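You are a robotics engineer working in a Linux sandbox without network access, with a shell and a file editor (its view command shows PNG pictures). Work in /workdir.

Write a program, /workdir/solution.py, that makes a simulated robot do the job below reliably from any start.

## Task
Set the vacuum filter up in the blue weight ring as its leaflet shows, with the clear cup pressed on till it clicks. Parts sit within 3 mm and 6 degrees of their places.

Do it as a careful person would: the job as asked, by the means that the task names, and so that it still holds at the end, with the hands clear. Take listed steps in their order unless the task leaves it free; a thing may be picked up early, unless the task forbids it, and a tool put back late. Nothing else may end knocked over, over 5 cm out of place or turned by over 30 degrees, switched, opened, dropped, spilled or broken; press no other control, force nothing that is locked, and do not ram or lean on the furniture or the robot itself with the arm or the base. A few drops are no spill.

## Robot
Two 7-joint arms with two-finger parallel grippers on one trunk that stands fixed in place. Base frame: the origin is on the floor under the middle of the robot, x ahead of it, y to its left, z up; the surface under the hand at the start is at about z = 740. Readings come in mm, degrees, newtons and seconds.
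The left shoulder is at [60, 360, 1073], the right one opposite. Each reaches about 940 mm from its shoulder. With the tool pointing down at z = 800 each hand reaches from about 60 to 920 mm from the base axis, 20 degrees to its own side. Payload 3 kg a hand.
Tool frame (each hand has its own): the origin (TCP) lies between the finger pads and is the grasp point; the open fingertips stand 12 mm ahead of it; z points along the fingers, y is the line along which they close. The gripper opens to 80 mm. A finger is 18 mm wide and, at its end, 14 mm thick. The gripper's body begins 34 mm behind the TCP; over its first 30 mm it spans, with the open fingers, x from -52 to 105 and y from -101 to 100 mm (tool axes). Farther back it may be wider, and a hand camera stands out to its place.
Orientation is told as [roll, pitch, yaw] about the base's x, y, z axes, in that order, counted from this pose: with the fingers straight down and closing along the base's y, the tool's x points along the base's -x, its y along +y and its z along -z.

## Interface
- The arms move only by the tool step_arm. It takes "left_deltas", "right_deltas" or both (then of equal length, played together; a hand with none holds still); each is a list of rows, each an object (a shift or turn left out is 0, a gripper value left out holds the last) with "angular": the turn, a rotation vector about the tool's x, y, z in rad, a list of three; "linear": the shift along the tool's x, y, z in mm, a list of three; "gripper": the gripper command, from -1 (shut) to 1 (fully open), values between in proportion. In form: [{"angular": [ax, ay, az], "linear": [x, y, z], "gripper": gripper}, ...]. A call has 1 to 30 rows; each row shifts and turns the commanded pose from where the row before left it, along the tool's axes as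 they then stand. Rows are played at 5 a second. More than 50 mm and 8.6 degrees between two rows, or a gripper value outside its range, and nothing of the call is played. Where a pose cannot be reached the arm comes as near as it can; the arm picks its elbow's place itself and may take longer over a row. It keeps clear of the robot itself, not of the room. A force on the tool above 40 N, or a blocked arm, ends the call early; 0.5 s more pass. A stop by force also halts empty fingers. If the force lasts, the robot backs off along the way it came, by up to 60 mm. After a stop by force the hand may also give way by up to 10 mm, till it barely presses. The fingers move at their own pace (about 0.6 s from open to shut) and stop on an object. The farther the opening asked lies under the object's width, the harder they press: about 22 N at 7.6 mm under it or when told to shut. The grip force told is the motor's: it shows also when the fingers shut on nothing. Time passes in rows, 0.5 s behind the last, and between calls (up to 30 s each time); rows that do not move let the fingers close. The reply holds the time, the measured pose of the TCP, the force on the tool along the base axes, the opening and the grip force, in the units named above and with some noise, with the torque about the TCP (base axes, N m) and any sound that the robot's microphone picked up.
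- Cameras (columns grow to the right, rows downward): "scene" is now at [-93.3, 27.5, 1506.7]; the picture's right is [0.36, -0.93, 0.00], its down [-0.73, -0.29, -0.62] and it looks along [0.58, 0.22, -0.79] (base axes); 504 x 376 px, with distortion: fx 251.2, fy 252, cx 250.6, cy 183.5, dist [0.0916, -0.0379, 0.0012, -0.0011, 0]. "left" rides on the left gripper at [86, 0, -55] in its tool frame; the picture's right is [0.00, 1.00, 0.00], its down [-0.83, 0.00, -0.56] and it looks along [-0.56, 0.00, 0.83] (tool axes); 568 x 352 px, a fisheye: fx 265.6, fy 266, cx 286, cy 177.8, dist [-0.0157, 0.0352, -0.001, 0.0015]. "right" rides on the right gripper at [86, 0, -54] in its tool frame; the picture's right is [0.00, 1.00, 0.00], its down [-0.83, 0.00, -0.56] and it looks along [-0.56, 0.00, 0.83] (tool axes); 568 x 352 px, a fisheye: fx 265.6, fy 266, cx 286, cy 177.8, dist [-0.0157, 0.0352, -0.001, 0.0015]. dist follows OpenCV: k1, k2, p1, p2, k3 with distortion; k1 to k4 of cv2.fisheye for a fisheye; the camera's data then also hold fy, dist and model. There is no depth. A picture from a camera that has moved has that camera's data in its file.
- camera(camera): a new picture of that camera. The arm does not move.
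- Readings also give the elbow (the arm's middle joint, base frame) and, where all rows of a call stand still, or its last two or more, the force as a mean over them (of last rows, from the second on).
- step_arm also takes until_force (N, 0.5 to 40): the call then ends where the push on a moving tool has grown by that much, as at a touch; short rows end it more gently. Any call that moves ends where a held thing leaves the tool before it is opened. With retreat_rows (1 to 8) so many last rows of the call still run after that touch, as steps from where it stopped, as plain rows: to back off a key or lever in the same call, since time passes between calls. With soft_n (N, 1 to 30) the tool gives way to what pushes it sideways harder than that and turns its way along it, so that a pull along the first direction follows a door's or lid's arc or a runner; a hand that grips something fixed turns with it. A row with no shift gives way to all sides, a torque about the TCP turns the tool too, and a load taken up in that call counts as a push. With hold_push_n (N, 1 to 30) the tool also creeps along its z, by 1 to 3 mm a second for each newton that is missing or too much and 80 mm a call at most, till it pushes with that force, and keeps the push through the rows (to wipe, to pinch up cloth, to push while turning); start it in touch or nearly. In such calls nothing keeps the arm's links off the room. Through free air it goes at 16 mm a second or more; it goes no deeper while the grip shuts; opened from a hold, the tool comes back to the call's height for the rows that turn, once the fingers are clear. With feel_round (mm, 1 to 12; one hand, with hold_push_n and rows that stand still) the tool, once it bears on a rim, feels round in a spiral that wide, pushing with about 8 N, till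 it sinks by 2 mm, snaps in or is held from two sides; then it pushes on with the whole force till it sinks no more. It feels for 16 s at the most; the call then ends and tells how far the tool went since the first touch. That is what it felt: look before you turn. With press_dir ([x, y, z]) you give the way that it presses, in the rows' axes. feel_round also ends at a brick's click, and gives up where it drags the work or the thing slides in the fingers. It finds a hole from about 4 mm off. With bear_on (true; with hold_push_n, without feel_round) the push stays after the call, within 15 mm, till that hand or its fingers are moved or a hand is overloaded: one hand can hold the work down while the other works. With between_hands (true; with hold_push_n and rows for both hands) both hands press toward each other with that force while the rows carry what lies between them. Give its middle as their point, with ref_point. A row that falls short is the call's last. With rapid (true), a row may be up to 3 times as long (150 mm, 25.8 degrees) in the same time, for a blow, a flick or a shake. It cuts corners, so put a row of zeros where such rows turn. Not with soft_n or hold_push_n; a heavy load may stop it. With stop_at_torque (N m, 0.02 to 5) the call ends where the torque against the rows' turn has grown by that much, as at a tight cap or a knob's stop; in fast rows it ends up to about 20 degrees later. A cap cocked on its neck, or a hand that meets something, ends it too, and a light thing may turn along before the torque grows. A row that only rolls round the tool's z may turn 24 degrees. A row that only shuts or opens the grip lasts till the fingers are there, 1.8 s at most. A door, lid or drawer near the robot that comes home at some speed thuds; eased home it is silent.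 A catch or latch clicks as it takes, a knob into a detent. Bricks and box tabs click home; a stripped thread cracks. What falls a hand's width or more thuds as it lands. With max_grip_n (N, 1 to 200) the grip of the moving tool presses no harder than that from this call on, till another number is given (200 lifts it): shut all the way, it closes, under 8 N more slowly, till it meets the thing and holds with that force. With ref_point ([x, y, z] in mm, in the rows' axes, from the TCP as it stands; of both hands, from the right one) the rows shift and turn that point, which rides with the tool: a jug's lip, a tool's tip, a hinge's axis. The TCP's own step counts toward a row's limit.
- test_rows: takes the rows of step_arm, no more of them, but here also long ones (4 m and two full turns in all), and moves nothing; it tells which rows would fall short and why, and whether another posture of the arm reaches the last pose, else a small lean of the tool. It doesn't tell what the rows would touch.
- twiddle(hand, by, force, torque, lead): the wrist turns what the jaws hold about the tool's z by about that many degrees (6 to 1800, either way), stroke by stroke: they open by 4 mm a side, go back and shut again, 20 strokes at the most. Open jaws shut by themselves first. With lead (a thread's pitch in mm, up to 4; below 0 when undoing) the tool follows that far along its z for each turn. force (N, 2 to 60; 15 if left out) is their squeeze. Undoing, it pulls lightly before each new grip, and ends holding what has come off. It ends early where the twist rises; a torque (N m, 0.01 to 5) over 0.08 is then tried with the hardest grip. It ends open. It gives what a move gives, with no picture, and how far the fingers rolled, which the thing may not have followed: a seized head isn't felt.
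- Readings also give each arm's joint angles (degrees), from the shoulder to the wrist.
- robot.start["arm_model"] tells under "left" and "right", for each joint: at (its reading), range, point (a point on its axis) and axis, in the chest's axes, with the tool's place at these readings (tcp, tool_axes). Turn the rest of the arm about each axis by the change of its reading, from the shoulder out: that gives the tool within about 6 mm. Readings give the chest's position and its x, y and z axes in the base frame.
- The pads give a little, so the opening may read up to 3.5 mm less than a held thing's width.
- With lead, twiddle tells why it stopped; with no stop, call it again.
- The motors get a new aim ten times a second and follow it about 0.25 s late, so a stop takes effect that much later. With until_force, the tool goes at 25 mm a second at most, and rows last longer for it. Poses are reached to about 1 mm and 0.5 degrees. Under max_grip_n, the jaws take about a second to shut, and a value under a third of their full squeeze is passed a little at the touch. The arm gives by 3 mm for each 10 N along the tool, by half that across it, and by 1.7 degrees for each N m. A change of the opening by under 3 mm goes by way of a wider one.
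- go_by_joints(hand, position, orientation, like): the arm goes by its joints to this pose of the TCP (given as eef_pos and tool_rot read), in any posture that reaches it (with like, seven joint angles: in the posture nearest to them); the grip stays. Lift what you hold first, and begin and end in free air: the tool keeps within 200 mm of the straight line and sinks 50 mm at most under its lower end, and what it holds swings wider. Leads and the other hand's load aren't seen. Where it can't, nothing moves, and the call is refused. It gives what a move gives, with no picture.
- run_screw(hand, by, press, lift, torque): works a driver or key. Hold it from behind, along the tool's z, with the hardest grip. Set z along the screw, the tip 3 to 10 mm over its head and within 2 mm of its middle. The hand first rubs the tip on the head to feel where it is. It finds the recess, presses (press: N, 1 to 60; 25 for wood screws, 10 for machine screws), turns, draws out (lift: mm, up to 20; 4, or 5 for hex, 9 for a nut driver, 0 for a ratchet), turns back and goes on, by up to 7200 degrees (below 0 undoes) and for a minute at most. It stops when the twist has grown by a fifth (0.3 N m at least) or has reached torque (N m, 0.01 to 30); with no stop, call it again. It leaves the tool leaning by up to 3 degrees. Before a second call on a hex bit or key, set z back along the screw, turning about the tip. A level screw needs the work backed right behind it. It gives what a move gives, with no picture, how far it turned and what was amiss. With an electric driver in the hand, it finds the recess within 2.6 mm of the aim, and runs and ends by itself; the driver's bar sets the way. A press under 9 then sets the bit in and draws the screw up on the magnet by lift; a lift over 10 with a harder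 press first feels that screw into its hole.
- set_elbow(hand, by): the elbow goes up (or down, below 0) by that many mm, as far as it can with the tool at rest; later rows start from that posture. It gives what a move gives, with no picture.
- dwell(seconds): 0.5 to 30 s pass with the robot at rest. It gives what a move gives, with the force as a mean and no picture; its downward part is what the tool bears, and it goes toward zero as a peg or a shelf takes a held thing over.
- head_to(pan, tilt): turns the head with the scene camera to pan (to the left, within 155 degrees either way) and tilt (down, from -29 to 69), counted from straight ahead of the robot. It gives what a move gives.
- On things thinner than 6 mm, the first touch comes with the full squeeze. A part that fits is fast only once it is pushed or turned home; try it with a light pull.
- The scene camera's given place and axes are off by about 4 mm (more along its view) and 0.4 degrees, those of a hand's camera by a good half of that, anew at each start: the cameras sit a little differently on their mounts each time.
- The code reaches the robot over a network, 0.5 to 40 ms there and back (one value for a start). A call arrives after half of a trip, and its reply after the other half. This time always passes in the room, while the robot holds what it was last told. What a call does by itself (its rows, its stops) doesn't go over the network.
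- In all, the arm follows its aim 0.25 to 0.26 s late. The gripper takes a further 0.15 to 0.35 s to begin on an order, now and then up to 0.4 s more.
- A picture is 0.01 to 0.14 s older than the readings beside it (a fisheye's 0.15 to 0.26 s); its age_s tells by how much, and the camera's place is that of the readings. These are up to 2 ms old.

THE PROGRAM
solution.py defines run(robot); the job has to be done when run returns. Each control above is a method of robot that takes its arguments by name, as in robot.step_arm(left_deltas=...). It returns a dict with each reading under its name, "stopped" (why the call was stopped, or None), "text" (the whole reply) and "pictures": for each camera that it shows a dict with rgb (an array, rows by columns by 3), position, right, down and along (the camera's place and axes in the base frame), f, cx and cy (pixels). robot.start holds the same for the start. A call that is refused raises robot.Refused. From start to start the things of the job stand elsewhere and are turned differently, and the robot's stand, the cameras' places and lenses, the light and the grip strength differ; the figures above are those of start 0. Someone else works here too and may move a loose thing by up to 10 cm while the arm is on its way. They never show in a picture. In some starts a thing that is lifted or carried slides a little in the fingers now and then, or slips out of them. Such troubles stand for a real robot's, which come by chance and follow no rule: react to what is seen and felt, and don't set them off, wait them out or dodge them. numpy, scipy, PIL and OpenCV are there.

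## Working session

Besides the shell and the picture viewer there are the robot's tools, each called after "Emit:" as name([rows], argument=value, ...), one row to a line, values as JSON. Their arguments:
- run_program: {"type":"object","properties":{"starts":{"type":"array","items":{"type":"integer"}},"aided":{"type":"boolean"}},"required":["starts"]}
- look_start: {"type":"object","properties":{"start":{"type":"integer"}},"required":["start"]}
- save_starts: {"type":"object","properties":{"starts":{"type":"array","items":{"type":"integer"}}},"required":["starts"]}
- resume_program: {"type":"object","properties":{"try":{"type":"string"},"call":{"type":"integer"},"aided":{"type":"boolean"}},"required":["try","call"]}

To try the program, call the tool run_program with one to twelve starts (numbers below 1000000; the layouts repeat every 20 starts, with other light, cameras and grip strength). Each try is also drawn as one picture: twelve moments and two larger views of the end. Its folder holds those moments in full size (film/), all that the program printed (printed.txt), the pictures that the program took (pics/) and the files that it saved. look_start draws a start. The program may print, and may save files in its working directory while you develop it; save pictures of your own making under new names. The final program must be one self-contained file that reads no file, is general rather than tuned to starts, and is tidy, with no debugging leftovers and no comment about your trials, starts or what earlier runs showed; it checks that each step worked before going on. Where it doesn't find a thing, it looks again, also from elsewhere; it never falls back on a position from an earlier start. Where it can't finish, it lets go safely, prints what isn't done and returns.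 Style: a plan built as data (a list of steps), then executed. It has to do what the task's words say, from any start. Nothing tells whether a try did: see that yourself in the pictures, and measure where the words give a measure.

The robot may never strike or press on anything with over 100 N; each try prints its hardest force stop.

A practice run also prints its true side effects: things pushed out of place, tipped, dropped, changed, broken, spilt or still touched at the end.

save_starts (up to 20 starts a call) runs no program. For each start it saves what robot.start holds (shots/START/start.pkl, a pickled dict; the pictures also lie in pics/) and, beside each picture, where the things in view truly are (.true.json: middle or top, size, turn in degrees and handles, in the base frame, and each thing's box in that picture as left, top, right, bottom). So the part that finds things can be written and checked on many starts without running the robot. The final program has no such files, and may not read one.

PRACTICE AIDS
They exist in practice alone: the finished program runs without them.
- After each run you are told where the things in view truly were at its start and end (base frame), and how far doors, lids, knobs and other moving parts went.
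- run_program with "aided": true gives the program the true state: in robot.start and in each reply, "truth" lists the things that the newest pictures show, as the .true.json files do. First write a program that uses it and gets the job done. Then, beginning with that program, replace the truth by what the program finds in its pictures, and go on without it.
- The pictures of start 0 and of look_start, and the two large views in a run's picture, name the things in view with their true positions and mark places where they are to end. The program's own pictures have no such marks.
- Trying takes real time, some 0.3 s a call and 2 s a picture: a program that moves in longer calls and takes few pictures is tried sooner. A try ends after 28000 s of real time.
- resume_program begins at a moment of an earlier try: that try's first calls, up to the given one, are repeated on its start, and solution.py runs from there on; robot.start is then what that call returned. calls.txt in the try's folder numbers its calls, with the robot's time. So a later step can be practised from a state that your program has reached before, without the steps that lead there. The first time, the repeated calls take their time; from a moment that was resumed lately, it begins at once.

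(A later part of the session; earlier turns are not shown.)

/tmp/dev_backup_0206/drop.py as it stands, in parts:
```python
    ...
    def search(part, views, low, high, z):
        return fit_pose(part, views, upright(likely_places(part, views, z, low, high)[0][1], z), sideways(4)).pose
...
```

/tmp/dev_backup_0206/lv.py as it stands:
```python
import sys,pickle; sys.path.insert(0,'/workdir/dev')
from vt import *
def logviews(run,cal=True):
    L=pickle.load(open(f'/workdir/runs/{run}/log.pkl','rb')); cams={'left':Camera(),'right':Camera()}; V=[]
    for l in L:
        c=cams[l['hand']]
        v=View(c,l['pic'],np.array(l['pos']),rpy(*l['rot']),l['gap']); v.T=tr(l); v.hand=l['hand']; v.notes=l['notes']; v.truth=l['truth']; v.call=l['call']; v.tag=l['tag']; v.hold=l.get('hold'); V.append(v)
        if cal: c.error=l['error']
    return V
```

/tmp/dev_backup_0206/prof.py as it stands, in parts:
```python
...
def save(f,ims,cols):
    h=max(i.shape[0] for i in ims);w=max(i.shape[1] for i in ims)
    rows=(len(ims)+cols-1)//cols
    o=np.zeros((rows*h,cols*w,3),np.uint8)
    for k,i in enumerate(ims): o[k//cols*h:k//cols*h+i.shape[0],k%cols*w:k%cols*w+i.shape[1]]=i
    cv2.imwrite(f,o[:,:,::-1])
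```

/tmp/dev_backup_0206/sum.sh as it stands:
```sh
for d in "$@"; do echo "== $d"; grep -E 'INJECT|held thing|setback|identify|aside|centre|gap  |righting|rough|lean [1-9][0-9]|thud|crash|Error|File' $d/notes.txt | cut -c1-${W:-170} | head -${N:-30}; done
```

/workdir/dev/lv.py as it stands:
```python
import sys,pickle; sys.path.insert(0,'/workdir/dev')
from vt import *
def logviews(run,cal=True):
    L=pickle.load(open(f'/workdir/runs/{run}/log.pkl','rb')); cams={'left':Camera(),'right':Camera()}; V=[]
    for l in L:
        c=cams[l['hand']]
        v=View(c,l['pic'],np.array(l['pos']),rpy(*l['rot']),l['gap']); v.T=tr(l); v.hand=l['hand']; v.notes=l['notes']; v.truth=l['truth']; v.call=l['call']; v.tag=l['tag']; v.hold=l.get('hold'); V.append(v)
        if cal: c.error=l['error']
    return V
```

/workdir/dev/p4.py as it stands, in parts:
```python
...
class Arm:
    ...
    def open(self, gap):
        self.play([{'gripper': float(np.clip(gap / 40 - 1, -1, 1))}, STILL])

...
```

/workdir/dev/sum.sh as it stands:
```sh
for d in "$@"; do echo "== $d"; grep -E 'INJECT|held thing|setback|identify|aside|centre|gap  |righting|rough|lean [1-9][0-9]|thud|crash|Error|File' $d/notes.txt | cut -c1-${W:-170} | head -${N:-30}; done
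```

Emit:
run_program(starts=[210,211,212,213,214,215,216,217,218,219])

```text
start 210: the program ran to its end; ended at 596 s after 359 calls; force stops 0; side effects: none; picture: runs/036_start210/film.png
truly, at the start (base frame, mm): flask weight ring middle [570.0, -49.0, 753.0], turned 89.0 degrees; side-arm flask middle [476.0, 161.0, 792.0], turned -50.0 degrees; rubber bung middle [367.0, 144.0, 751.0], turned -139.0 degrees; funnel base middle [538.0, -215.0, 776.0], turned -105.0 degrees; sieve plate middle [462.0, -196.0, 792.0], turned -105.0 degrees; filter disc middle [390.0, -176.0, 793.0], turned -105.0 degrees; funnel lid middle [360.0, -37.0, 753.0], turned -128.0 degrees; funnel cup middle [320.0, 246.0, 774.0], turned -95.0 degrees; slotted rotor middle [574.0, 280.0, 782.0], turned -90.0 degrees; pump vane middle [522.0, 280.0, 771.0], turned -90.0 degrees; shipping label middle [515.0, -450.0, 815.0], turned -90.0 degrees; pump vane middle [475.0, 280.0, 771.0], turned -90.0 degrees; rotor stand middle [500.0, 280.0, 753.0], turned -90.0 degrees; exhaust poppet middle [426.0, 280.0, 757.0], turned -90.0 degrees; label feeder middle [541.0, -450.0, 777.0], turned -90.0 degrees; tails jar middle [420.0, -325.0, 761.0], turned -90.0 degrees
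truly, at the end (base frame, mm): flask weight ring middle [570.0, -49.0, 753.0], turned 89.0 degrees; side-arm flask middle [572.0, -51.0, 800.0], turned -59.0 degrees; rubber bung middle [571.0, -49.0, 849.0], turned -168.0 degrees; funnel base middle [571.0, -49.0, 861.0], turned -104.0 degrees; filter disc middle [571.0, -49.0, 891.0], turned -94.0 degrees; funnel lid middle [571.0, -49.0, 956.0], turned -118.0 degrees; funnel cup middle [571.0, -49.0, 916.0], turned -104.0 degrees; shipping label middle [515.0, -450.0, 815.0], turned -90.0 degrees; heads jar middle [390.0, -485.0, 761.0], turned -90.0 degrees; inlet strainer middle [330.0, 490.0, 752.0], turned -90.0 degrees; brass thumb nut middle [395.0, 515.0, 748.0], turned -90.0 degrees; brass thumb nut middle [395.0, 455.0, 748.0], turned -90.0 degrees; main jar middle [390.0, -405.0, 761.0], turned -90.0 degrees; exhaust cap middle [330.0, 410.0, 755.0], turned -90.0 degrees; cold pack middle [305.0, -440.0, 751.0], turned -90.0 degrees; drive coupling middle [395.0, 390.0, 750.0], turned -90.0 degrees
truly, parts that move: brown carton left wall turns from 90 (shut) to 0 (open) degrees: 2 at the start, 2 to 2 on the way, 2 at the end; brown carton left bottom flap turns from 90 (shut) to 0 (open) degrees: 0 at the start, 0 to 0 on the way, 0 at the end
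Setback: the right hand has lost what it held
The vacuum filter is set up.

start 211: the program ran to its end; ended at 464 s after 296 calls; force stops 0; side effects: none; picture: runs/036_start211/film.png
truly, at the start (base frame, mm): flask weight ring middle [408.0, 111.0, 753.0], turned -57.0 degrees; side-arm flask middle [375.0, -57.0, 792.0], turned -52.0 degrees; rubber bung middle [402.0, 264.0, 751.0], turned -93.0 degrees; funnel base middle [532.0, -175.0, 776.0], turned -80.0 degrees; sieve plate middle [455.0, -188.0, 792.0], turned -80.0 degrees; filter disc middle [382.0, -201.0, 793.0], turned -80.0 degrees; funnel lid middle [569.0, 127.0, 753.0], turned -116.0 degrees; funnel cup middle [552.0, -79.0, 774.0], turned 45.0 degrees; vacuum filter leaflet middle [767.0, 6.0, 873.0], turned -95.0 degrees; funnel stand middle [455.0, -188.0, 765.0], turned -80.0 degrees; pump vane middle [522.0, 330.0, 771.0], turned -90.0 degrees; pump vane middle [475.0, 330.0, 771.0], turned -90.0 degrees; slotted rotor middle [574.0, 330.0, 782.0], turned -90.0 degrees; exhaust poppet middle [426.0, 330.0, 757.0], turned -90.0 degrees; rotor stand middle [500.0, 330.0, 753.0], turned -90.0 degrees; shipping label middle [515.0, -400.0, 815.0], turned -90.0 degrees
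truly, at the end (base frame, mm): flask weight ring middle [408.0, 111.0, 753.0], turned -57.0 degrees; side-arm flask middle [410.0, 110.0, 800.0], turned -41.0 degrees; rubber bung middle [408.0, 111.0, 849.0], turned -53.0 degrees; funnel base middle [408.0, 111.0, 861.0], turned -60.0 degrees; filter disc middle [407.0, 112.0, 891.0], turned -60.0 degrees; funnel lid middle [408.0, 112.0, 956.0], turned -127.0 degrees; funnel cup middle [408.0, 111.0, 916.0], turned 45.0 degrees; shipping label middle [515.0, -400.0, 815.0], turned -90.0 degrees; heads jar middle [390.0, -435.0, 761.0], turned -90.0 degrees; exhaust cap middle [330.0, 460.0, 755.0], turned -90.0 degrees; brass thumb nut middle [395.0, 505.0, 748.0], turned -90.0 degrees; inlet strainer middle [330.0, 540.0, 752.0], turned -90.0 degrees; drive coupling middle [395.0, 440.0, 750.0], turned -90.0 degrees; brass thumb nut middle [395.0, 565.0, 748.0], turned -90.0 degrees; pump block middle [490.0, 520.0, 775.0], turned -90.0 degrees; brown carton left wall middle [415.0, -595.0, 748.0], turned to 2.0 degrees (shut 90.0, open 0.0)
truly, parts that move: brown carton left wall turns from 90 (shut) to 0 (open) degrees: 2 at the start, 2 to 2 on the way, 2 at the end; brown carton left bottom flap turns from 90 (shut) to 0 (open) degrees: 0 at the start, 0 to 0 on the way, 0 at the end
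The vacuum filter is set up.

start 212: the program ran to its end; ended at 560 s after 346 calls; force stops 0; side effects: none; picture: runs/036_start212/film.png
truly, at the start (base frame, mm): flask weight ring middle [522.0, 8.0, 753.0], turned 6.0 degrees; side-arm flask middle [579.0, 244.0, 792.0], turned 79.0 degrees; rubber bung middle [364.0, 50.0, 751.0], turned -91.0 degrees; funnel base middle [612.0, -135.0, 776.0], turned -87.0 degrees; sieve plate middle [534.0, -139.0, 792.0], turned -87.0 degrees; filter disc middle [459.0, -143.0, 793.0], turned -87.0 degrees; funnel lid middle [355.0, -21.0, 753.0], turned -147.0 degrees; funnel cup middle [429.0, 146.0, 774.0], turned 94.0 degrees; shipping label middle [565.0, -400.0, 815.0], turned -90.0 degrees; label feeder middle [591.0, -400.0, 777.0], turned -90.0 degrees; slotted rotor middle [624.0, 330.0, 782.0], turned -90.0 degrees; tails jar middle [470.0, -275.0, 761.0], turned -90.0 degrees; funnel stand middle [534.0, -139.0, 765.0], turned -87.0 degrees; pump vane middle [572.0, 330.0, 771.0], turned -90.0 degrees; pump vane middle [525.0, 330.0, 771.0], turned -90.0 degrees; main jar middle [440.0, -355.0, 761.0], turned -90.0 degrees
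truly, at the end (base frame, mm): flask weight ring middle [522.0, 8.0, 753.0], turned 6.0 degrees; side-arm flask middle [523.0, 11.0, 800.0], turned 69.0 degrees; rubber bung middle [522.0, 8.0, 849.0], turned -111.0 degrees; funnel base middle [523.0, 8.0, 861.0], turned -77.0 degrees; filter disc middle [523.0, 8.0, 891.0], turned -48.0 degrees; funnel lid middle [522.0, 8.0, 956.0], turned -156.0 degrees; funnel cup middle [523.0, 8.0, 916.0], turned 94.0 degrees; exhaust cap middle [380.0, 460.0, 755.0], turned -90.0 degrees; inlet strainer middle [380.0, 540.0, 752.0], turned -90.0 degrees; heads jar middle [440.0, -435.0, 761.0], turned -90.0 degrees; shipping label middle [565.0, -400.0, 815.0], turned -90.0 degrees; brass thumb nut middle [445.0, 505.0, 748.0], turned -90.0 degrees; drive coupling middle [445.0, 440.0, 750.0], turned -90.0 degrees; brass thumb nut middle [445.0, 565.0, 748.0], turned -90.0 degrees; brown carton left bottom flap middle [378.0, -595.0, 748.0], turned to 0.0 degrees (shut 90.0, open 0.0); cold pack middle [355.0, -390.0, 751.0], turned -90.0 degrees
truly, parts that move: brown carton left bottom flap turns from 90 (shut) to 0 (open) degrees: 0 at the start, 0 to 0 on the way, 0 at the end; brown carton left wall turns from 90 (shut) to 0 (open) degrees: 2 at the start, 2 to 2 on the way, 2 at the end; brown carton front bottom flap turns from 90 (shut) to 0 (open) degrees: 0 at the start, 0 to 0 on the way, 0 at the end
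Setback: the flask is no longer where it was
The vacuum filter is set up.

start 213: the program ran to its end; ended at 1301 s after 669 calls; force stops 0; side effects: none; picture: runs/036_start213/film.png
truly, at the start (base frame, mm): flask weight ring middle [455.0, -70.0, 753.0], turned 12.0 degrees; side-arm flask middle [632.0, 77.0, 792.0], turned 152.0 degrees; rubber bung middle [445.0, 158.0, 751.0], turned 124.0 degrees; funnel base middle [530.0, -224.0, 776.0], turned -68.0 degrees; sieve plate middle [458.0, -253.0, 792.0], turned -68.0 degrees; filter disc middle [388.0, -281.0, 793.0], turned -68.0 degrees; funnel lid middle [612.0, -89.0, 753.0], turned -106.0 degrees; funnel cup middle [658.0, -188.0, 774.0], turned -53.0 degrees; slotted rotor middle [624.0, 230.0, 782.0], turned -90.0 degrees; pump vane middle [572.0, 230.0, 771.0], turned -90.0 degrees; pump vane middle [525.0, 230.0, 771.0], turned -90.0 degrees; shipping label middle [565.0, -500.0, 815.0], turned -90.0 degrees; rotor stand middle [550.0, 230.0, 753.0], turned -90.0 degrees; tails jar middle [470.0, -375.0, 761.0], turned -90.0 degrees; funnel stand middle [458.0, -253.0, 765.0], turned -68.0 degrees; rotary vane stage leaflet middle [829.0, 420.0, 873.0], turned -90.0 degrees
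truly, at the end (base frame, mm): flask weight ring middle [455.0, -70.0, 753.0], turned 12.0 degrees; side-arm flask middle [453.0, -67.0, 800.0], turned 139.0 degrees; rubber bung middle [455.0, -69.0, 849.0], turned 104.0 degrees; funnel base middle [455.0, -70.0, 861.0], turned -78.0 degrees; sieve plate middle [456.0, -70.0, 886.0], turned 3.0 degrees; filter disc middle [455.0, -70.0, 891.0], turned -38.0 degrees; funnel lid middle [454.0, -69.0, 956.0], turned -91.0 degrees; funnel cup middle [455.0, -70.0, 916.0], turned 43.0 degrees; shipping label middle [565.0, -500.0, 815.0], turned -90.0 degrees; heads jar middle [440.0, -535.0, 761.0], turned -90.0 degrees; main jar middle [440.0, -455.0, 761.0], turned -90.0 degrees; cold pack middle [355.0, -490.0, 751.0], turned -90.0 degrees; inlet strainer middle [380.0, 440.0, 752.0], turned -90.0 degrees; brass thumb nut middle [445.0, 465.0, 748.0], turned -90.0 degrees; stator cover middle [420.0, 580.0, 750.0], turned -90.0 degrees; brass thumb nut middle [445.0, 405.0, 748.0], turned -90.0 degrees
truly, parts that move: brown carton left bottom flap turns from 90 (shut) to 0 (open) degrees: 0 at the start, 0 to 0 on the way, 0 at the end
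Setback: the flask is no longer where it was
Setback: the right hand has lost what it held
Setback: the right hand has lost what it held
Setback: the right hand has met something
Setback: the right hand has met something
Setback: the right hand has lost what it held
The vacuum filter is set up.

start 214: the program ran to its end; ended at 456 s after 286 calls; force stops 0; side effects: none; picture: runs/036_start214/film.png
truly, at the start (base frame, mm): flask weight ring middle [401.0, -110.0, 753.0], turned -115.0 degrees; side-arm flask middle [469.0, 47.0, 792.0], turned 129.0 degrees; rubber bung middle [571.0, -142.0, 751.0], turned -53.0 degrees; funnel base middle [473.0, -267.0, 776.0], turned -81.0 degrees; sieve plate middle [396.0, -278.0, 792.0], turned -81.0 degrees; filter disc middle [322.0, -289.0, 793.0], turned -81.0 degrees; funnel lid middle [648.0, 132.0, 753.0], turned 49.0 degrees; funnel cup middle [329.0, 52.0, 774.0], turned -17.0 degrees; shipping label middle [515.0, -500.0, 815.0], turned -90.0 degrees; label feeder middle [541.0, -500.0, 777.0], turned -90.0 degrees; tails jar middle [420.0, -375.0, 761.0], turned -90.0 degrees; pump vane middle [475.0, 230.0, 771.0], turned -90.0 degrees; pump vane middle [522.0, 230.0, 771.0], turned -90.0 degrees; slotted rotor middle [574.0, 230.0, 782.0], turned -90.0 degrees; exhaust poppet middle [426.0, 230.0, 757.0], turned -90.0 degrees; main jar middle [390.0, -455.0, 761.0], turned -90.0 degrees
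truly, at the end (base frame, mm): flask weight ring middle [401.0, -110.0, 753.0], turned -115.0 degrees; side-arm flask middle [400.0, -107.0, 800.0], turned 119.0 degrees; rubber bung middle [401.0, -109.0, 849.0], turned -73.0 degrees; funnel base middle [402.0, -109.0, 861.0], turned -72.0 degrees; filter disc middle [401.0, -108.0, 891.0], turned -63.0 degrees; funnel lid middle [402.0, -108.0, 956.0], turned 48.0 degrees; funnel cup middle [402.0, -109.0, 916.0], turned -18.0 degrees; shipping label middle [515.0, -500.0, 815.0], turned -90.0 degrees; heads jar middle [390.0, -535.0, 761.0], turned -90.0 degrees; main jar middle [390.0, -455.0, 761.0], turned -90.0 degrees; brass thumb nut middle [395.0, 465.0, 748.0], turned -90.0 degrees; inlet strainer middle [330.0, 440.0, 752.0], turned -90.0 degrees; cold pack middle [305.0, -490.0, 751.0], turned -90.0 degrees; label feeder middle [541.0, -500.0, 777.0], turned -90.0 degrees; tails jar middle [420.0, -375.0, 761.0], turned -90.0 degrees; brass thumb nut middle [395.0, 405.0, 748.0], turned -90.0 degrees
truly, parts that move: brown carton left wall turns from 90 (shut) to 0 (open) degrees: 2 at the start, 2 to 2 on the way, 2 at the end
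The vacuum filter is set up.

start 215: the program ran to its end; ended at 451 s after 283 calls; force stops 0; side effects: none; picture: runs/036_start215/film.png
truly, at the start (base frame, mm): flask weight ring middle [372.0, 24.0, 753.0], turned 88.0 degrees; side-arm flask middle [537.0, 244.0, 792.0], turned -87.0 degrees; rubber bung middle [606.0, -59.0, 751.0], turned -176.0 degrees; funnel base middle [510.0, -132.0, 776.0], turned -91.0 degrees; sieve plate middle [432.0, -131.0, 792.0], turned -91.0 degrees; filter disc middle [357.0, -129.0, 793.0], turned -91.0 degrees; funnel lid middle [399.0, 145.0, 753.0], turned 48.0 degrees; funnel cup middle [524.0, 35.0, 774.0], turned -22.0 degrees; shipping label middle [515.0, -350.0, 815.0], turned -90.0 degrees; label feeder middle [541.0, -350.0, 777.0], turned -90.0 degrees; slotted rotor middle [574.0, 380.0, 782.0], turned -90.0 degrees; pump vane middle [522.0, 380.0, 771.0], turned -90.0 degrees; vacuum filter leaflet middle [787.0, 100.0, 873.0], turned -93.0 degrees; pump vane middle [475.0, 380.0, 771.0], turned -90.0 degrees; tails jar middle [420.0, -225.0, 761.0], turned -90.0 degrees; rotor stand middle [500.0, 380.0, 753.0], turned -90.0 degrees
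truly, at the end (base frame, mm): flask weight ring middle [372.0, 24.0, 753.0], turned 88.0 degrees; side-arm flask middle [371.0, 22.0, 800.0], turned -107.0 degrees; rubber bung middle [372.0, 24.0, 849.0], turned -146.0 degrees; funnel base middle [372.0, 24.0, 861.0], turned -91.0 degrees; filter disc middle [372.0, 24.0, 891.0], turned -61.0 degrees; funnel lid middle [372.0, 24.0, 956.0], turned 68.0 degrees; funnel cup middle [372.0, 24.0, 916.0], turned 28.0 degrees; exhaust cap middle [330.0, 510.0, 755.0], turned -90.0 degrees; drive coupling middle [395.0, 490.0, 750.0], turned -90.0 degrees; shipping label middle [515.0, -350.0, 815.0], turned -90.0 degrees; brass thumb nut middle [395.0, 555.0, 748.0], turned -90.0 degrees; brown carton left wall middle [415.0, -545.0, 748.0], turned to 2.0 degrees (shut 90.0, open 0.0); heads jar middle [390.0, -385.0, 761.0], turned -90.0 degrees; brown carton left bottom flap middle [328.0, -545.0, 748.0], turned to 0.0 degrees (shut 90.0, open 0.0); inlet strainer middle [330.0, 590.0, 752.0], turned -90.0 degrees; exhaust poppet middle [426.0, 380.0, 757.0], turned -90.0 degrees
truly, parts that move: brown carton left wall turns from 90 (shut) to 0 (open) degrees: 2 at the start, 2 to 2 on the way, 2 at the end; brown carton left bottom flap turns from 90 (shut) to 0 (open) degrees: 0 at the start, 0 to 0 on the way, 0 at the end; brown carton front bottom flap turns from 90 (shut) to 0 (open) degrees: 0 at the start, 0 to 0 on the way, 0 at the end; brown carton left top flap turns from 90 (shut) to 0 (open) degrees: 0 at the start, 0 to 0 on the way, 0 at the end
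The vacuum filter is set up.

start 216: the program ran to its end; ended at 590 s after 350 calls; force stops 0; side effects: none; picture: runs/036_start216/film.png
truly, at the start (base frame, mm): flask weight ring middle [490.0, -22.0, 753.0], turned 172.0 degrees; side-arm flask middle [542.0, 134.0, 792.0], turned 24.0 degrees; rubber bung middle [429.0, 179.0, 751.0], turned 55.0 degrees; funnel base middle [447.0, -208.0, 776.0], turned -84.0 degrees; sieve plate middle [370.0, -217.0, 792.0], turned -84.0 degrees; filter disc middle [295.0, -225.0, 793.0], turned -84.0 degrees; funnel lid middle [374.0, 98.0, 753.0], turned -149.0 degrees; funnel cup middle [312.0, -58.0, 774.0], turned -150.0 degrees; slotted rotor middle [574.0, 280.0, 782.0], turned -90.0 degrees; pump vane middle [522.0, 280.0, 771.0], turned -90.0 degrees; vacuum filter leaflet middle [725.0, 22.0, 873.0], turned -87.0 degrees; pump vane middle [475.0, 280.0, 771.0], turned -90.0 degrees; rotor stand middle [500.0, 280.0, 753.0], turned -90.0 degrees; tails jar middle [420.0, -325.0, 761.0], turned -90.0 degrees; funnel stand middle [370.0, -217.0, 765.0], turned -84.0 degrees; exhaust poppet middle [426.0, 280.0, 757.0], turned -90.0 degrees
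truly, at the end (base frame, mm): flask weight ring middle [490.0, -22.0, 753.0], turned 172.0 degrees; side-arm flask middle [493.0, -22.0, 800.0], turned 15.0 degrees; rubber bung middle [491.0, -22.0, 849.0], turned 40.0 degrees; funnel base middle [492.0, -22.0, 861.0], turned -44.0 degrees; filter disc middle [492.0, -23.0, 891.0], turned -73.0 degrees; funnel lid middle [493.0, -22.0, 956.0], turned -148.0 degrees; funnel cup middle [492.0, -22.0, 916.0], turned -140.0 degrees; shipping label middle [515.0, -450.0, 815.0], turned -90.0 degrees; heads jar middle [390.0, -485.0, 761.0], turned -90.0 degrees; inlet strainer middle [330.0, 490.0, 752.0], turned -90.0 degrees; brass thumb nut middle [395.0, 515.0, 748.0], turned -90.0 degrees; brass thumb nut middle [395.0, 455.0, 748.0], turned -90.0 degrees; main jar middle [390.0, -405.0, 761.0], turned -90.0 degrees; exhaust cap middle [330.0, 410.0, 755.0], turned -90.0 degrees; cold pack middle [305.0, -440.0, 751.0], turned -90.0 degrees; pump block middle [490.0, 470.0, 775.0], turned -90.0 degrees
truly, parts that move: brown carton left wall turns from 90 (shut) to 0 (open) degrees: 2 at the start, 2 to 2 on the way, 2 at the end; brown carton left bottom flap turns from 90 (shut) to 0 (open) degrees: 0 at the start, 0 to 0 on the way, 0 at the end
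Setback: the flask is no longer where it was
The vacuum filter is set up.

start 217: the program ran to its end; ended at 428 s after 268 calls; force stops 0; side effects: none; picture: runs/036_start217/film.png
truly, at the start (base frame, mm): flask weight ring middle [433.0, 89.0, 753.0], turned -173.0 degrees; side-arm flask middle [579.0, 52.0, 792.0], turned -61.0 degrees; rubber bung middle [600.0, 172.0, 751.0], turned 132.0 degrees; funnel base middle [527.0, -232.0, 776.0], turned -111.0 degrees; sieve plate middle [454.0, -204.0, 792.0], turned -111.0 degrees; filter disc middle [384.0, -177.0, 793.0], turned -111.0 degrees; funnel lid middle [307.0, 30.0, 753.0], turned 175.0 degrees; funnel cup middle [369.0, -56.0, 774.0], turned -104.0 degrees; slotted rotor middle [574.0, 280.0, 782.0], turned -90.0 degrees; pump vane middle [522.0, 280.0, 771.0], turned -90.0 degrees; pump vane middle [475.0, 280.0, 771.0], turned -90.0 degrees; rotary vane stage leaflet middle [779.0, 470.0, 873.0], turned -90.0 degrees; rotor stand middle [500.0, 280.0, 753.0], turned -90.0 degrees; funnel stand middle [454.0, -204.0, 765.0], turned -111.0 degrees; exhaust poppet middle [426.0, 280.0, 757.0], turned -90.0 degrees; vacuum filter leaflet middle [788.0, -56.0, 873.0], turned -90.0 degrees
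truly, at the end (base frame, mm): flask weight ring middle [433.0, 89.0, 753.0], turned -173.0 degrees; side-arm flask middle [434.0, 86.0, 800.0], turned -61.0 degrees; rubber bung middle [432.0, 89.0, 849.0], turned 143.0 degrees; funnel base middle [432.0, 89.0, 861.0], turned -62.0 degrees; sieve plate middle [432.0, 89.0, 886.0], turned -90.0 degrees; filter disc middle [432.0, 88.0, 891.0], turned -109.0 degrees; funnel lid middle [432.0, 89.0, 956.0], turned 164.0 degrees; funnel cup middle [432.0, 89.0, 916.0], turned -94.0 degrees; shipping label middle [515.0, -450.0, 815.0], turned -90.0 degrees; heads jar middle [390.0, -485.0, 761.0], turned -90.0 degrees; inlet strainer middle [330.0, 490.0, 752.0], turned -90.0 degrees; brass thumb nut middle [395.0, 515.0, 748.0], turned -90.0 degrees; main jar middle [390.0, -405.0, 761.0], turned -90.0 degrees; brass thumb nut middle [395.0, 455.0, 748.0], turned -90.0 degrees; exhaust cap middle [330.0, 410.0, 755.0], turned -90.0 degrees; cold pack middle [305.0, -440.0, 751.0], turned -90.0 degrees
truly, parts that move: brown carton left wall turns from 90 (shut) to 0 (open) degrees: 2 at the start, 2 to 2 on the way, 2 at the end; brown carton left bottom flap turns from 90 (shut) to 0 (open) degrees: 0 at the start, 0 to 0 on the way, 0 at the end
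The vacuum filter is set up.

start 218: the program ran to its end; ended at 425 s after 273 calls; force stops 0; side effects: none; picture: runs/036_start218/film.png
truly, at the start (base frame, mm): flask weight ring middle [699.0, 90.0, 753.0], turned -107.0 degrees; side-arm flask middle [702.0, 303.0, 792.0], turned 68.0 degrees; rubber bung middle [535.0, 183.0, 751.0], turned 102.0 degrees; funnel base middle [656.0, -53.0, 776.0], turned -86.0 degrees; sieve plate middle [578.0, -58.0, 792.0], turned -86.0 degrees; filter disc middle [503.0, -63.0, 793.0], turned -86.0 degrees; funnel lid middle [470.0, 316.0, 753.0], turned -3.0 degrees; funnel cup middle [508.0, 42.0, 774.0], turned 149.0 degrees; tails jar middle [570.0, -175.0, 761.0], turned -90.0 degrees; shipping label middle [665.0, -300.0, 815.0], turned -90.0 degrees; funnel stand middle [578.0, -58.0, 765.0], turned -86.0 degrees; exhaust poppet middle [576.0, 430.0, 757.0], turned -90.0 degrees; pump vane middle [625.0, 430.0, 771.0], turned -90.0 degrees; main jar middle [540.0, -255.0, 761.0], turned -90.0 degrees; pump vane middle [672.0, 430.0, 771.0], turned -90.0 degrees; label feeder middle [691.0, -300.0, 777.0], turned -90.0 degrees
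truly, at the end (base frame, mm): flask weight ring middle [699.0, 90.0, 753.0], turned -107.0 degrees; side-arm flask middle [701.0, 92.0, 800.0], turned 58.0 degrees; rubber bung middle [699.0, 90.0, 849.0], turned 123.0 degrees; funnel base middle [700.0, 90.0, 861.0], turned -116.0 degrees; filter disc middle [700.0, 89.0, 891.0], turned -86.0 degrees; funnel lid middle [699.0, 90.0, 956.0], turned -13.0 degrees; funnel cup middle [700.0, 90.0, 916.0], turned 160.0 degrees; brown carton left bottom flap middle [478.0, -495.0, 748.0], turned to 0.0 degrees (shut 90.0, open 0.0); exhaust cap middle [480.0, 560.0, 755.0], turned -90.0 degrees; brown carton front bottom flap middle [474.0, -525.0, 742.0], turned to 0.0 degrees (shut 90.0, open 0.0); inlet strainer middle [480.0, 640.0, 752.0], turned -90.0 degrees; drive coupling middle [545.0, 540.0, 750.0], turned -90.0 degrees; brown carton left wall middle [565.0, -495.0, 748.0], turned to 2.0 degrees (shut 90.0, open 0.0); exhaust poppet middle [576.0, 430.0, 757.0], turned -90.0 degrees; brown carton back bottom flap middle [474.0, -675.0, 751.0], turned to 0.0 degrees (shut 90.0, open 0.0); brown carton middle [565.0, -525.0, 742.0], turned -90.0 degrees
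truly, parts that move: brown carton left bottom flap turns from 90 (shut) to 0 (open) degrees: 0 at the start, 0 to 0 on the way, 0 at the end; brown carton front bottom flap turns from 90 (shut) to 0 (open) degrees: 0 at the start, 0 to 0 on the way, 0 at the end; brown carton left wall turns from 90 (shut) to 0 (open) degrees: 2 at the start, 2 to 2 on the way, 2 at the end; brown carton back bottom flap turns from 90 (shut) to 0 (open) degrees: 0 at the start, 0 to 0 on the way, 0 at the end
The vacuum filter is set up.

start 219: the program ran to its end; ended at 467 s after 296 calls; force stops 0; side effects: none; picture: runs/036_start219/film.png
truly, at the start (base frame, mm): flask weight ring middle [442.0, 99.0, 753.0], turned 92.0 degrees; side-arm flask middle [538.0, 269.0, 792.0], turned 102.0 degrees; rubber bung middle [382.0, 235.0, 751.0], turned -15.0 degrees; funnel base middle [550.0, -135.0, 776.0], turned -108.0 degrees; sieve plate middle [475.0, -111.0, 792.0], turned -108.0 degrees; filter disc middle [404.0, -88.0, 793.0], turned -108.0 degrees; funnel lid middle [301.0, 177.0, 753.0], turned 56.0 degrees; funnel cup middle [578.0, 137.0, 774.0], turned 137.0 degrees; funnel stand middle [475.0, -111.0, 765.0], turned -108.0 degrees; tails jar middle [420.0, -225.0, 761.0], turned -90.0 degrees; slotted rotor middle [574.0, 380.0, 782.0], turned -90.0 degrees; pump vane middle [522.0, 380.0, 771.0], turned -90.0 degrees; pump vane middle [475.0, 380.0, 771.0], turned -90.0 degrees; rotor stand middle [500.0, 380.0, 753.0], turned -90.0 degrees; exhaust poppet middle [426.0, 380.0, 757.0], turned -90.0 degrees; vacuum filter leaflet middle [792.0, 6.0, 873.0], turned -88.0 degrees
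truly, at the end (base frame, mm): flask weight ring middle [442.0, 99.0, 753.0], turned 92.0 degrees; side-arm flask middle [441.0, 102.0, 800.0], turned 92.0 degrees; rubber bung middle [441.0, 100.0, 849.0], turned 15.0 degrees; funnel base middle [441.0, 100.0, 861.0], turned -88.0 degrees; sieve plate middle [441.0, 100.0, 886.0], turned -90.0 degrees; filter disc middle [441.0, 99.0, 891.0], turned -108.0 degrees; funnel lid middle [442.0, 99.0, 956.0], turned 55.0 degrees; funnel cup middle [441.0, 100.0, 916.0], turned 77.0 degrees; exhaust cap middle [330.0, 510.0, 755.0], turned -90.0 degrees; drive coupling middle [395.0, 490.0, 750.0], turned -90.0 degrees; shipping label middle [515.0, -350.0, 815.0], turned -90.0 degrees; brown carton left wall middle [415.0, -545.0, 748.0], turned to 2.0 degrees (shut 90.0, open 0.0); brown carton left bottom flap middle [328.0, -545.0, 748.0], turned to 0.0 degrees (shut 90.0, open 0.0); brass thumb nut middle [395.0, 555.0, 748.0], turned -90.0 degrees; heads jar middle [390.0, -385.0, 761.0], turned -90.0 degrees; exhaust poppet middle [426.0, 380.0, 757.0], turned -90.0 degrees
truly, parts that move: brown carton left wall turns from 90 (shut) to 0 (open) degrees: 2 at the start, 2 to 2 on the way, 2 at the end; brown carton left bottom flap turns from 90 (shut) to 0 (open) degrees: 0 at the start, 0 to 0 on the way, 0 at the end; brown carton front bottom flap turns from 90 (shut) to 0 (open) degrees: 0 at the start, 0 to 0 on the way, 0 at the end; brown carton left top flap turns from 90 (shut) to 0 (open) degrees: 0 at the start, 0 to 0 on the way, 0 at the end; brown carton front top flap turns from 90 (shut) to 0 (open) degrees: 0 at the start, 0 to 0 on the way, 0 at the end
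The vacuum filter is set up.
```

```bash
cd /workdir; N=40 W=165 sh dev/sum.sh runs/036_start21[03]; grep -E 'cal |ring |target|placed|down' runs/036_start216/notes.txt | cut -c1-150
```

```text
== runs/036_start210
   [call 252 t 395] ['heard: thud'] stopped in row 12 (right hand): the held thing left the tool; the comm [380.0, 499.9, 1079.4] [518.9, 51.1, 966.3]
 252 v35  setback              the right hand has lost what it held
 291 v43  identify cup         sup 0.77/969 foot [462.7 129.5 740. ] tilt 0.0 at [464.4 131.4] share 0.83
== runs/036_start213
  60 v14  setback              the flask is no longer where it was
  99 v22  identify flask       sup 0.59/945 foot [580.1  80.6 740. ] tilt 0.0 at [581.9  83.5] share 0.93
   [call 119 t 229] [] stopped in row 1 (right hand): the held thing left the tool; the comma [381.9, 498.6, 1079.1] [581.5, 80.0, 861.2]
 119 v24  setback              the right hand has lost what it held
 158 v32  identify flask       sup 0.56/943 foot [580.6  80.1 740. ] tilt 0.0 at [581.3  79.8] share 0.92
 202 v36  grasp    bung        direct_holds right cost 8.3 [  0. -20.  80.] lean 20 35.5
   [call 352 t 620] ['heard: thud'] stopped in row 8 (right hand): the held thing left the tool; the comma [380.2, 500.0, 1081.3] [657.4, -187.5, 969.3]
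 352 v54  setback              the right hand has lost what it held
 391 v62  identify cup         sup 0.68/1041 foot [ 582.3 -264.1  771.5] tilt 96.0 at [ 537.5 -309.7] share 0.94
 392 v62  grasp    cup         righting_holds right cost 93.3 [ 0.  4. 43.] lean 100 48.5
 400 v64  setback              the right hand has met something
 439 v72  identify cup         sup 0.70/1053 foot [ 582.1 -264.1  771.5] tilt 96.0 at [ 545.1 -297.5] share 0.93
 440 v72  grasp    cup         righting_holds right cost 95.1 [  0. -16.  44.] lean 80 48.5
 449 v74  setback              the right hand has met something
 488 v82  identify cup         sup 0.66/1045 foot [ 582.2 -264.   771.5] tilt 96.0 at [ 545.  -297.6] share 0.94
 489 v82  grasp    cup         righting_holds right cost 118.2 [ 0.  4. 44.] lean 100 48.5
 504 v84  aside    cup         [397.1  91.3 799.9] tilt 30 [ -0.  70. 160.] 23.345472723705555
 539 v90  identify cup         sup 0.70/960 foot [389.6  96.8 740. ] tilt 0.0 at [390.   98.7] share 0.87
 576 v94  grasp    lid         direct_holds right cost 10.0 [ 0. 20. 10.] lean 20 15
   [call 594 t 1153] ['heard: thud'] stopped in row 10 (right hand): the held thing left the tool; the comm [379.2, 498.9, 1080.9] [612.5, -88.3, 1000.0]
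 594 v96  setback              the right hand has lost what it held
 638 v104 identify lid         sup 0.98/444 foot [616.1 -87.7 740. ] tilt 0.0 at [618.1 -88.7] share 1.00
 639 v104 grasp    lid         direct_holds right cost 10.1 [  0.  20. -10.] lean 20 15
  41 v9   cal      weight ring sup 0.92/784 foot [490.5 -22.  740. ] tilt 0.0 [-2.6 -1.7  2.1  0.1  0.   0.1]
  58 v13  cal      weight ring sup 0.95/762 foot [490.3 -21.7 740. ] tilt 0.0 [ 2.5  1.9 -2.5 -0.   0.4  0.3]
  83 v17  ring     weight ring sup 0.95/522 foot [490.5 -22.  740. ] tilt 0.0
 138 v26  target   weight ring sup 0.91/227 foot [490.2 -21.9 740. ] tilt 0.0
 147 v26  down     flask       off [ 0.4 -0.3  0.2] True clicks 0 force [0.3, -0.2, -1.1]
 151 v27  placed   flask       sup 0.81/151 foot [491.3 -22.9 747.8] tilt 0.7 off [ 0.7 -0.5 -0.2]
 178 v30  target   flask       sup 0.72/156 foot [491.2 -21.5 748. ] tilt 0.0
 186 v30  down     bung        off [0.7 0.3 0.5] True clicks 0 force [0.2, 0.5, -0.5]
 190 v31  placed   bung        sup 0.97/132 foot [491.5 -21.8 837.8] tilt 1.0 off [ 0.3 -0.2 -0.2]
 217 v34  target   bung        sup 0.98/111 foot [491.1 -21.3 838. ] tilt 0.0
 226 v34  down     funnel base off [1.3 0.3 0.2] True clicks 0 force [-0.3, 0.2, 0.2]
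 230 v35  placed   funnel base sup 0.85/341 foot [491.9 -21.6 830.6] tilt 0.3 off [ 0.7 -0.3 -0.4]
 251 v38  target   funnel base sup 0.67/266 foot [491.6 -21.6 831. ] tilt 0.0
 256 v38  down     sieve       off [0.2 0.7 0.7] True clicks 0 force [-0.2, -0.4, 0.7]
 260 v39  placed   sieve       sup 0.93/143 foot [492.2 -22.3 883.3] tilt 3.9 off [ 0.7 -0.8 -0.7]
 280 v42  target   funnel base sup 0.68/198 foot [491.7 -21.8 831. ] tilt 0.0
 285 v42  down     filter disc off [ 0.6 -0.1  0.8] True clicks 0 force [0.8, -0.1, -0.3]
 289 v43  placed   filter disc sup 0.68/142 foot [491.6 -22.2 889. ] tilt 3.5 off [ 0.1 -0.4  1. ]
 311 v46  target   funnel base sup 0.69/209 foot [491.6 -21.4 831. ] tilt 0.0
 316 v46  down     cup         off [ 1.  -0.5  0.4] True clicks 1 force [-0.1, -0.7, 0.8]
 320 v47  placed   cup         sup 0.83/364 foot [491.5 -21.7 882.3] tilt 0.4 off [ 0.  -0.4  0.3]
 341 v50  target   cup         sup 0.75/255 foot [492.  -22.1 882. ] tilt 0.0
 343 v50  down     lid         off [ 1.  -0.4 -0.4] True clicks 1 force [0.6, 0.3, 0.7]
 347 v51  placed   lid         sup 0.98/221 foot [492.2 -22.2 942.9] tilt 1.6 off [ 0.1  0.2 -0.1]
```

```bash
cd /workdir; ls runs/036_start216; cat > dev/t20.py <<'E'
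import re,glob,sys,numpy as np
np.set_printoptions(precision=1,suppress=True,linewidth=200)
def vec(s): return np.array([float(x) for x in s.split()])
names=['flask','bung','funnel base','sieve','filter disc','cup','lid']
D={n:[] for n in names}; O={n:[] for n in names}
for d in sorted(sum((glob.glob(f'runs/{p}_*/notes.txt') for p in sys.argv[1:]),[])):
    ring=None; side=None; last={}
    for l in open(d):
        m=re.search(r'(cal|ring|target) +weight ring.*foot \[([^\]]*)\]',l)
        if m: ring=vec(m[2])
        m=re.search(r'grasp .* (left|right) cost',l)
        if m: side=m[1]
        m=re.search(r'down +([a-z ]+?) +off \[([^\]]*)\]',l)
        if m: D[m[1]].append((side,vec(m[2])))
        m=re.search(r'placed +([a-z ]+?) +sup .*? foot \[([^\]]*)\]',l)
        if m: last[m[1]]=vec(m[2])-ring
    for n in last: O[n].append(np.hypot(*last[n][:2]))
for n in names:
    print(n.ljust(12),'off ring mean %.2f max %.2f'%(np.mean(O[n]),np.max(O[n])),end=' ')
    for s in ('left','right'):
        a=np.array([v for t,v in D[n] if t==s]); print(s,len(a),a.mean(0),a.std(0),end=' ')
    print()
E
python3 dev/t20.py 030 035 036
```

```text
calls.txt
film
film.png
log.pkl
notes.txt
pics
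printed.txt
solution.py
flask        off ring mean 1.37 max 2.55 left 19 [ 0.3 -0.1  0.4] [0.3 0.4 0.2] right 11 [0.3 0.1 0.4] [0.4 0.5 0.2] 
bung         off ring mean 0.64 max 1.56 left 18 [ 0.  -0.2  0.2] [0.3 0.3 0.1] right 12 [0.1 0.1 0.3] [0.5 0.4 0.2] 
funnel base  off ring mean 0.90 max 1.73 left 5 [0.2 0.1 0.2] [0.8 0.6 0.1] right 25 [0.2 0.2 0.3] [0.4 0.4 0.2] 
sieve        off ring mean 1.16 max 2.04 left 15 [0.1 0.1 0.7] [0.4 0.4 0.1] right 15 [0.4 0.1 0.7] [0.8 0.7 0.1] 
filter disc  off ring mean 0.91 max 2.08 left 19 [0.1 0.1 0.6] [0.6 0.5 0.1] right 11 [0.3 0.3 0.7] [0.5 0.3 0.2] 
cup          off ring mean 0.73 max 1.55 left 19 [ 0.4 -0.5  0.3] [0.6 0.4 0.5] right 11 [0.3 0.2 0.7] [0.3 0.4 0.6] 
lid          off ring mean 0.77 max 2.02 left 14 [ 0.2 -0.  -0.9] [0.6 0.5 0.5] right 16 [ 0.2  0.4 -1.1] [0.5 0.5 0.5] 
```

```bash
cd /workdir; sed -n '392,402p;440,451p;489,499p' runs/036_start213/calls.txt | cut -c1-200; grep -nE '^ *(39[0-9]|400|44[0-9]|4[89][0-9]) ' runs/036_start213/notes.txt | cut -c1-170; python3 - <<'E'
import sys; sys.path.insert(0,'/workdir/dev')
from lv import *
V=logviews('036_start213')
from PIL import Image
ims=[V[i].lens['rgb'] for i in (56,61,63,64)]
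for i in (56,61,63,64,73,74,83,84): print(i,V[i].tcp,V[i].hand)
Image.fromarray(np.vstack([np.hstack(ims[:2]),np.hstack(ims[2:])])).save('/workdir/dev/a.png')
E
```

```text
392 710.4 s test_rows
393 713.0 s step_arm
394 714.2 s dwell
395 714.2 s camera
396 718.1 s step_arm
397 719.2 s dwell
398 719.2 s camera
399 723.8 s step_arm
400 726.0 s step_arm
401 726.9 s step_arm
402 728.2 s step_arm
440 817.1 s test_rows
441 821.9 s step_arm
442 823.0 s dwell
443 823.1 s camera
444 827.5 s step_arm
445 828.6 s dwell
446 828.6 s camera
447 833.1 s step_arm
448 834.3 s step_arm
449 836.8 s step_arm
450 837.7 s step_arm
451 839.0 s step_arm
489 927.7 s test_rows
490 932.3 s step_arm
491 933.5 s dwell
492 933.5 s camera
493 937.3 s step_arm
494 938.4 s dwell
495 938.5 s camera
496 942.9 s step_arm
497 944.0 s step_arm
498 945.1 s step_arm
499 946.2 s step_arm
62: 391 v62  identify cup         sup 0.68/1041 foot [ 582.3 -264.1  771.5] tilt 96.0 at [ 537.5 -309.7] share 0.94
63: 392 v62  grasp    cup         righting_holds right cost 93.3 [ 0.  4. 43.] lean 100 48.5
64: 395 v63  look     cup         sup 0.71/359 foot [ 581.9 -264.3  771.5] tilt 96.0
65: 398 v64  look     cup         sup 0.73/419 foot [ 582.2 -264.2  771.5] tilt 96.0
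66: 400 v64  setback              the right hand has met something
70: 440 v72  grasp    cup         righting_holds right cost 95.1 [  0. -16.  44.] lean 80 48.5
71: 443 v73  look     cup         sup 0.72/372 foot [ 582.1 -264.4  771.5] tilt 96.0
72: 446 v74  look     cup         sup 0.72/420 foot [ 582.2 -264.4  771.5] tilt 96.0
73: 449 v74  setback              the right hand has met something
76: 488 v82  identify cup         sup 0.66/1045 foot [ 582.2 -264.   771.5] tilt 96.0 at [ 545.  -297.6] share 0.94
77: 489 v82  grasp    cup         righting_holds right cost 118.2 [ 0.  4. 44.] lean 100 48.5
78: 492 v83  look     cup         sup 0.73/359 foot [ 581.7 -264.5  771.5] tilt 96.0
79: 495 v84  look     cup         sup 0.71/418 foot [ 582.  -264.2  771.5] tilt 96.0
56 [ 478.3 -100.8  965. ] right
61 [ 535.1 -271.8  865.8] right
63 [ 548.1 -296.2  867. ] right
64 [ 548.2 -297.1  821.7] right
73 [ 546.4 -297.8  868.6] right
74 [ 546.9 -298.3  821.6] right
83 [ 548.2 -297.5  866.5] right
84 [ 546.3 -296.9  821.6] right
```

View /workdir/dev/a.png

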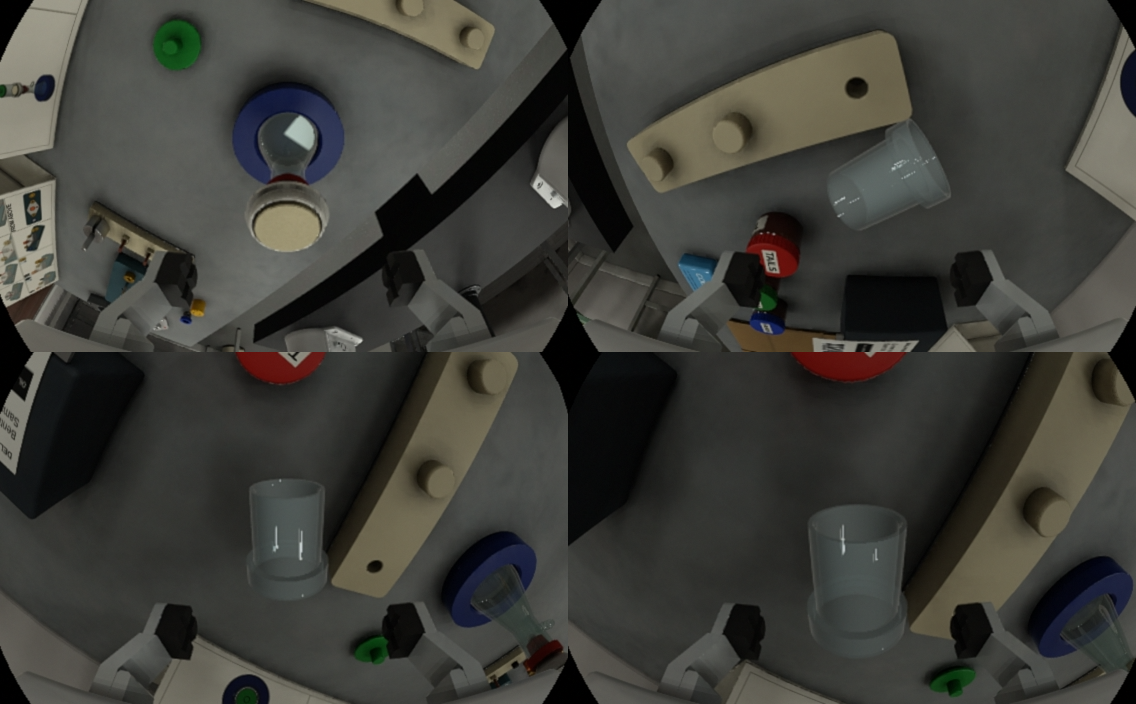

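```bash
cd /workdir/dev; cat t18.py; cat t17.py | head -60
```

```text
# offline: parts lying on / against the ring or the stand
import sys
src=open('/workdir/dev/t17.py').read().split('rng=np.random')[0]; exec(src)
rng=np.random.default_rng(int(sys.argv[1])); kinds=sys.argv[2].split(',')
def near(b,part,kind):
    for _ in range(200):
        a=rng.uniform(0,6.28); d=np.array([np.cos(a),np.sin(a)]); tilt=rng.choice(part.tilts); fr=leaning(tilt,rng.uniform(0,360))
        c=b.clutter.stand.place(np.array([rng.uniform(-80,80),0,0]))[:2] if kind=='stand' else b.places[RING].foot[:2]
        gap=rng.uniform(0,12 if kind=='on' else 25)
        for r in np.arange(20,200,1.):
            pose=resting(part,c+r*d,fr).shifted(RING.height*UP*(kind=='on')); P=part.hull(pose)
            obs=[(STAND,b.clutter.stand)] if kind=='stand' else [(FLASK,b.places[FLASK])] if kind=='on' else [(RING,b.places[RING])]+b.stacked()
            if min(o.distance(q,P).min() for o,q in obs)>gap and r>(60 if kind=='ring' else 35): break
        if kind=='on' and r>58: continue
        sv=dict(b.places)
        for o in b.stack: del b.places[o]
        ok=free(b,[t for t in things if t['name']!='funnel stand' or kind!='stand'],part,pose); b.places=sv
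        if ok and (kind!='stand' or np.linalg.norm(pose.foot[:2]-b.places[RING].foot[:2])>110): return pose
for run in sys.argv[3:]:
    run=run.rstrip('/').split('/')[-1]; b,things=setup(run)
    for step in PLAN:
        part=step.part
        for kind in kinds:
            if kind=='on' and part in(FLASK,BASE,CUP): continue
            pose=near(b,part,kind)
            if pose is None: continue
            b.places[part]=pose; b.reached_for=[]; t0=time.time(); o,ok=chain(b,step)
            print('ok  ' if ok else 'FAIL',kind,run[-8:],part.name,'tilt %.0f'%pose.tilt,(part.middle(pose)-b.places[RING].foot).round(),' '.join(o),flush=True)
        b.places[part]=b.seat(step); b.stack.append(part)
# offline: chains of regrasps for fallen parts
from t13 import *
import t13
G=t13.__dict__
def chain(b,step):
    part=step.part; o=[]
    for k in range(5):
        c=choose_hold(b,step)
        if c is None: o.append('NONE near %s'%[(p.name,int(np.linalg.norm(q.foot[:2]-b.places[part].foot[:2]))) for p,q in b.places.items() if p is not part and np.linalg.norm(q.foot[:2]-b.places[part].foot[:2])<130]); return o,False
        hold,pose=c
        kind=LAST[3][:4]; o.append('%s %s %s w%s'%(kind,LAST[5][5:],LAST[7][5:],LAST[8]))
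        if kind=='dire': return o,True
        b.hold=hold; del b.places[part]; got=[]
        Bench.travel=lambda s,a,t,x:None; Arm.feel=lambda s,t,x,f:got.append((t,x)); G['let_go']=lambda b:None
        try: set_aside(b)
        except Setback: o.append('NOROOM'); return o,False
        finally: b.hold=None
        p=hold.pose(*got[0]); t=part.settles(p.tilt); o.append('(down %.0f->%d c%.0f)'%(p.tilt,t,LAST[-1]))
        b.places[part]=resting(part,part.middle(p)[:2],leaning(t,np.degrees(np.arctan2(p.axis[1],p.axis[0]))))
    return o,False
rng=np.random.default_rng(int(sys.argv[1])); names=sys.argv[2].split(',')
for run in sys.argv[3:]:
    run=run.rstrip('/').split('/')[-1]; b,things=setup(run)
    for step in PLAN:
        part=step.part; home=b.places[part]
        for k in range(2*(part.name in names or names==['all'])):
            for _ in range(100):
                a=rng.uniform(0,6.28); u=rng.uniform(); xy=u*home.foot[:2]+(1-u)*b.places[RING].foot[:2]+rng.uniform(20,130)*np.array([np.cos(a),np.sin(a)])
                tilt=rng.choice(part.tilts[(part is not BASE):] or (0,))
                pose=resting(part,xy,leaning(tilt,rng.uniform(0,360)))
                if free(b,things,part,pose): break
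            else: continue
            b.places[part]=pose; t0=time.time(); o,ok=chain(b,step)
            print('ok  ' if ok else 'FAIL',run[-7:],part.name,'tilt',tilt,xy.round(),' '.join(o),'%.0fs'%(time.time()-t0),flush=True)
        b.places[part]=b.seat(step); b.stack.append(part)
```

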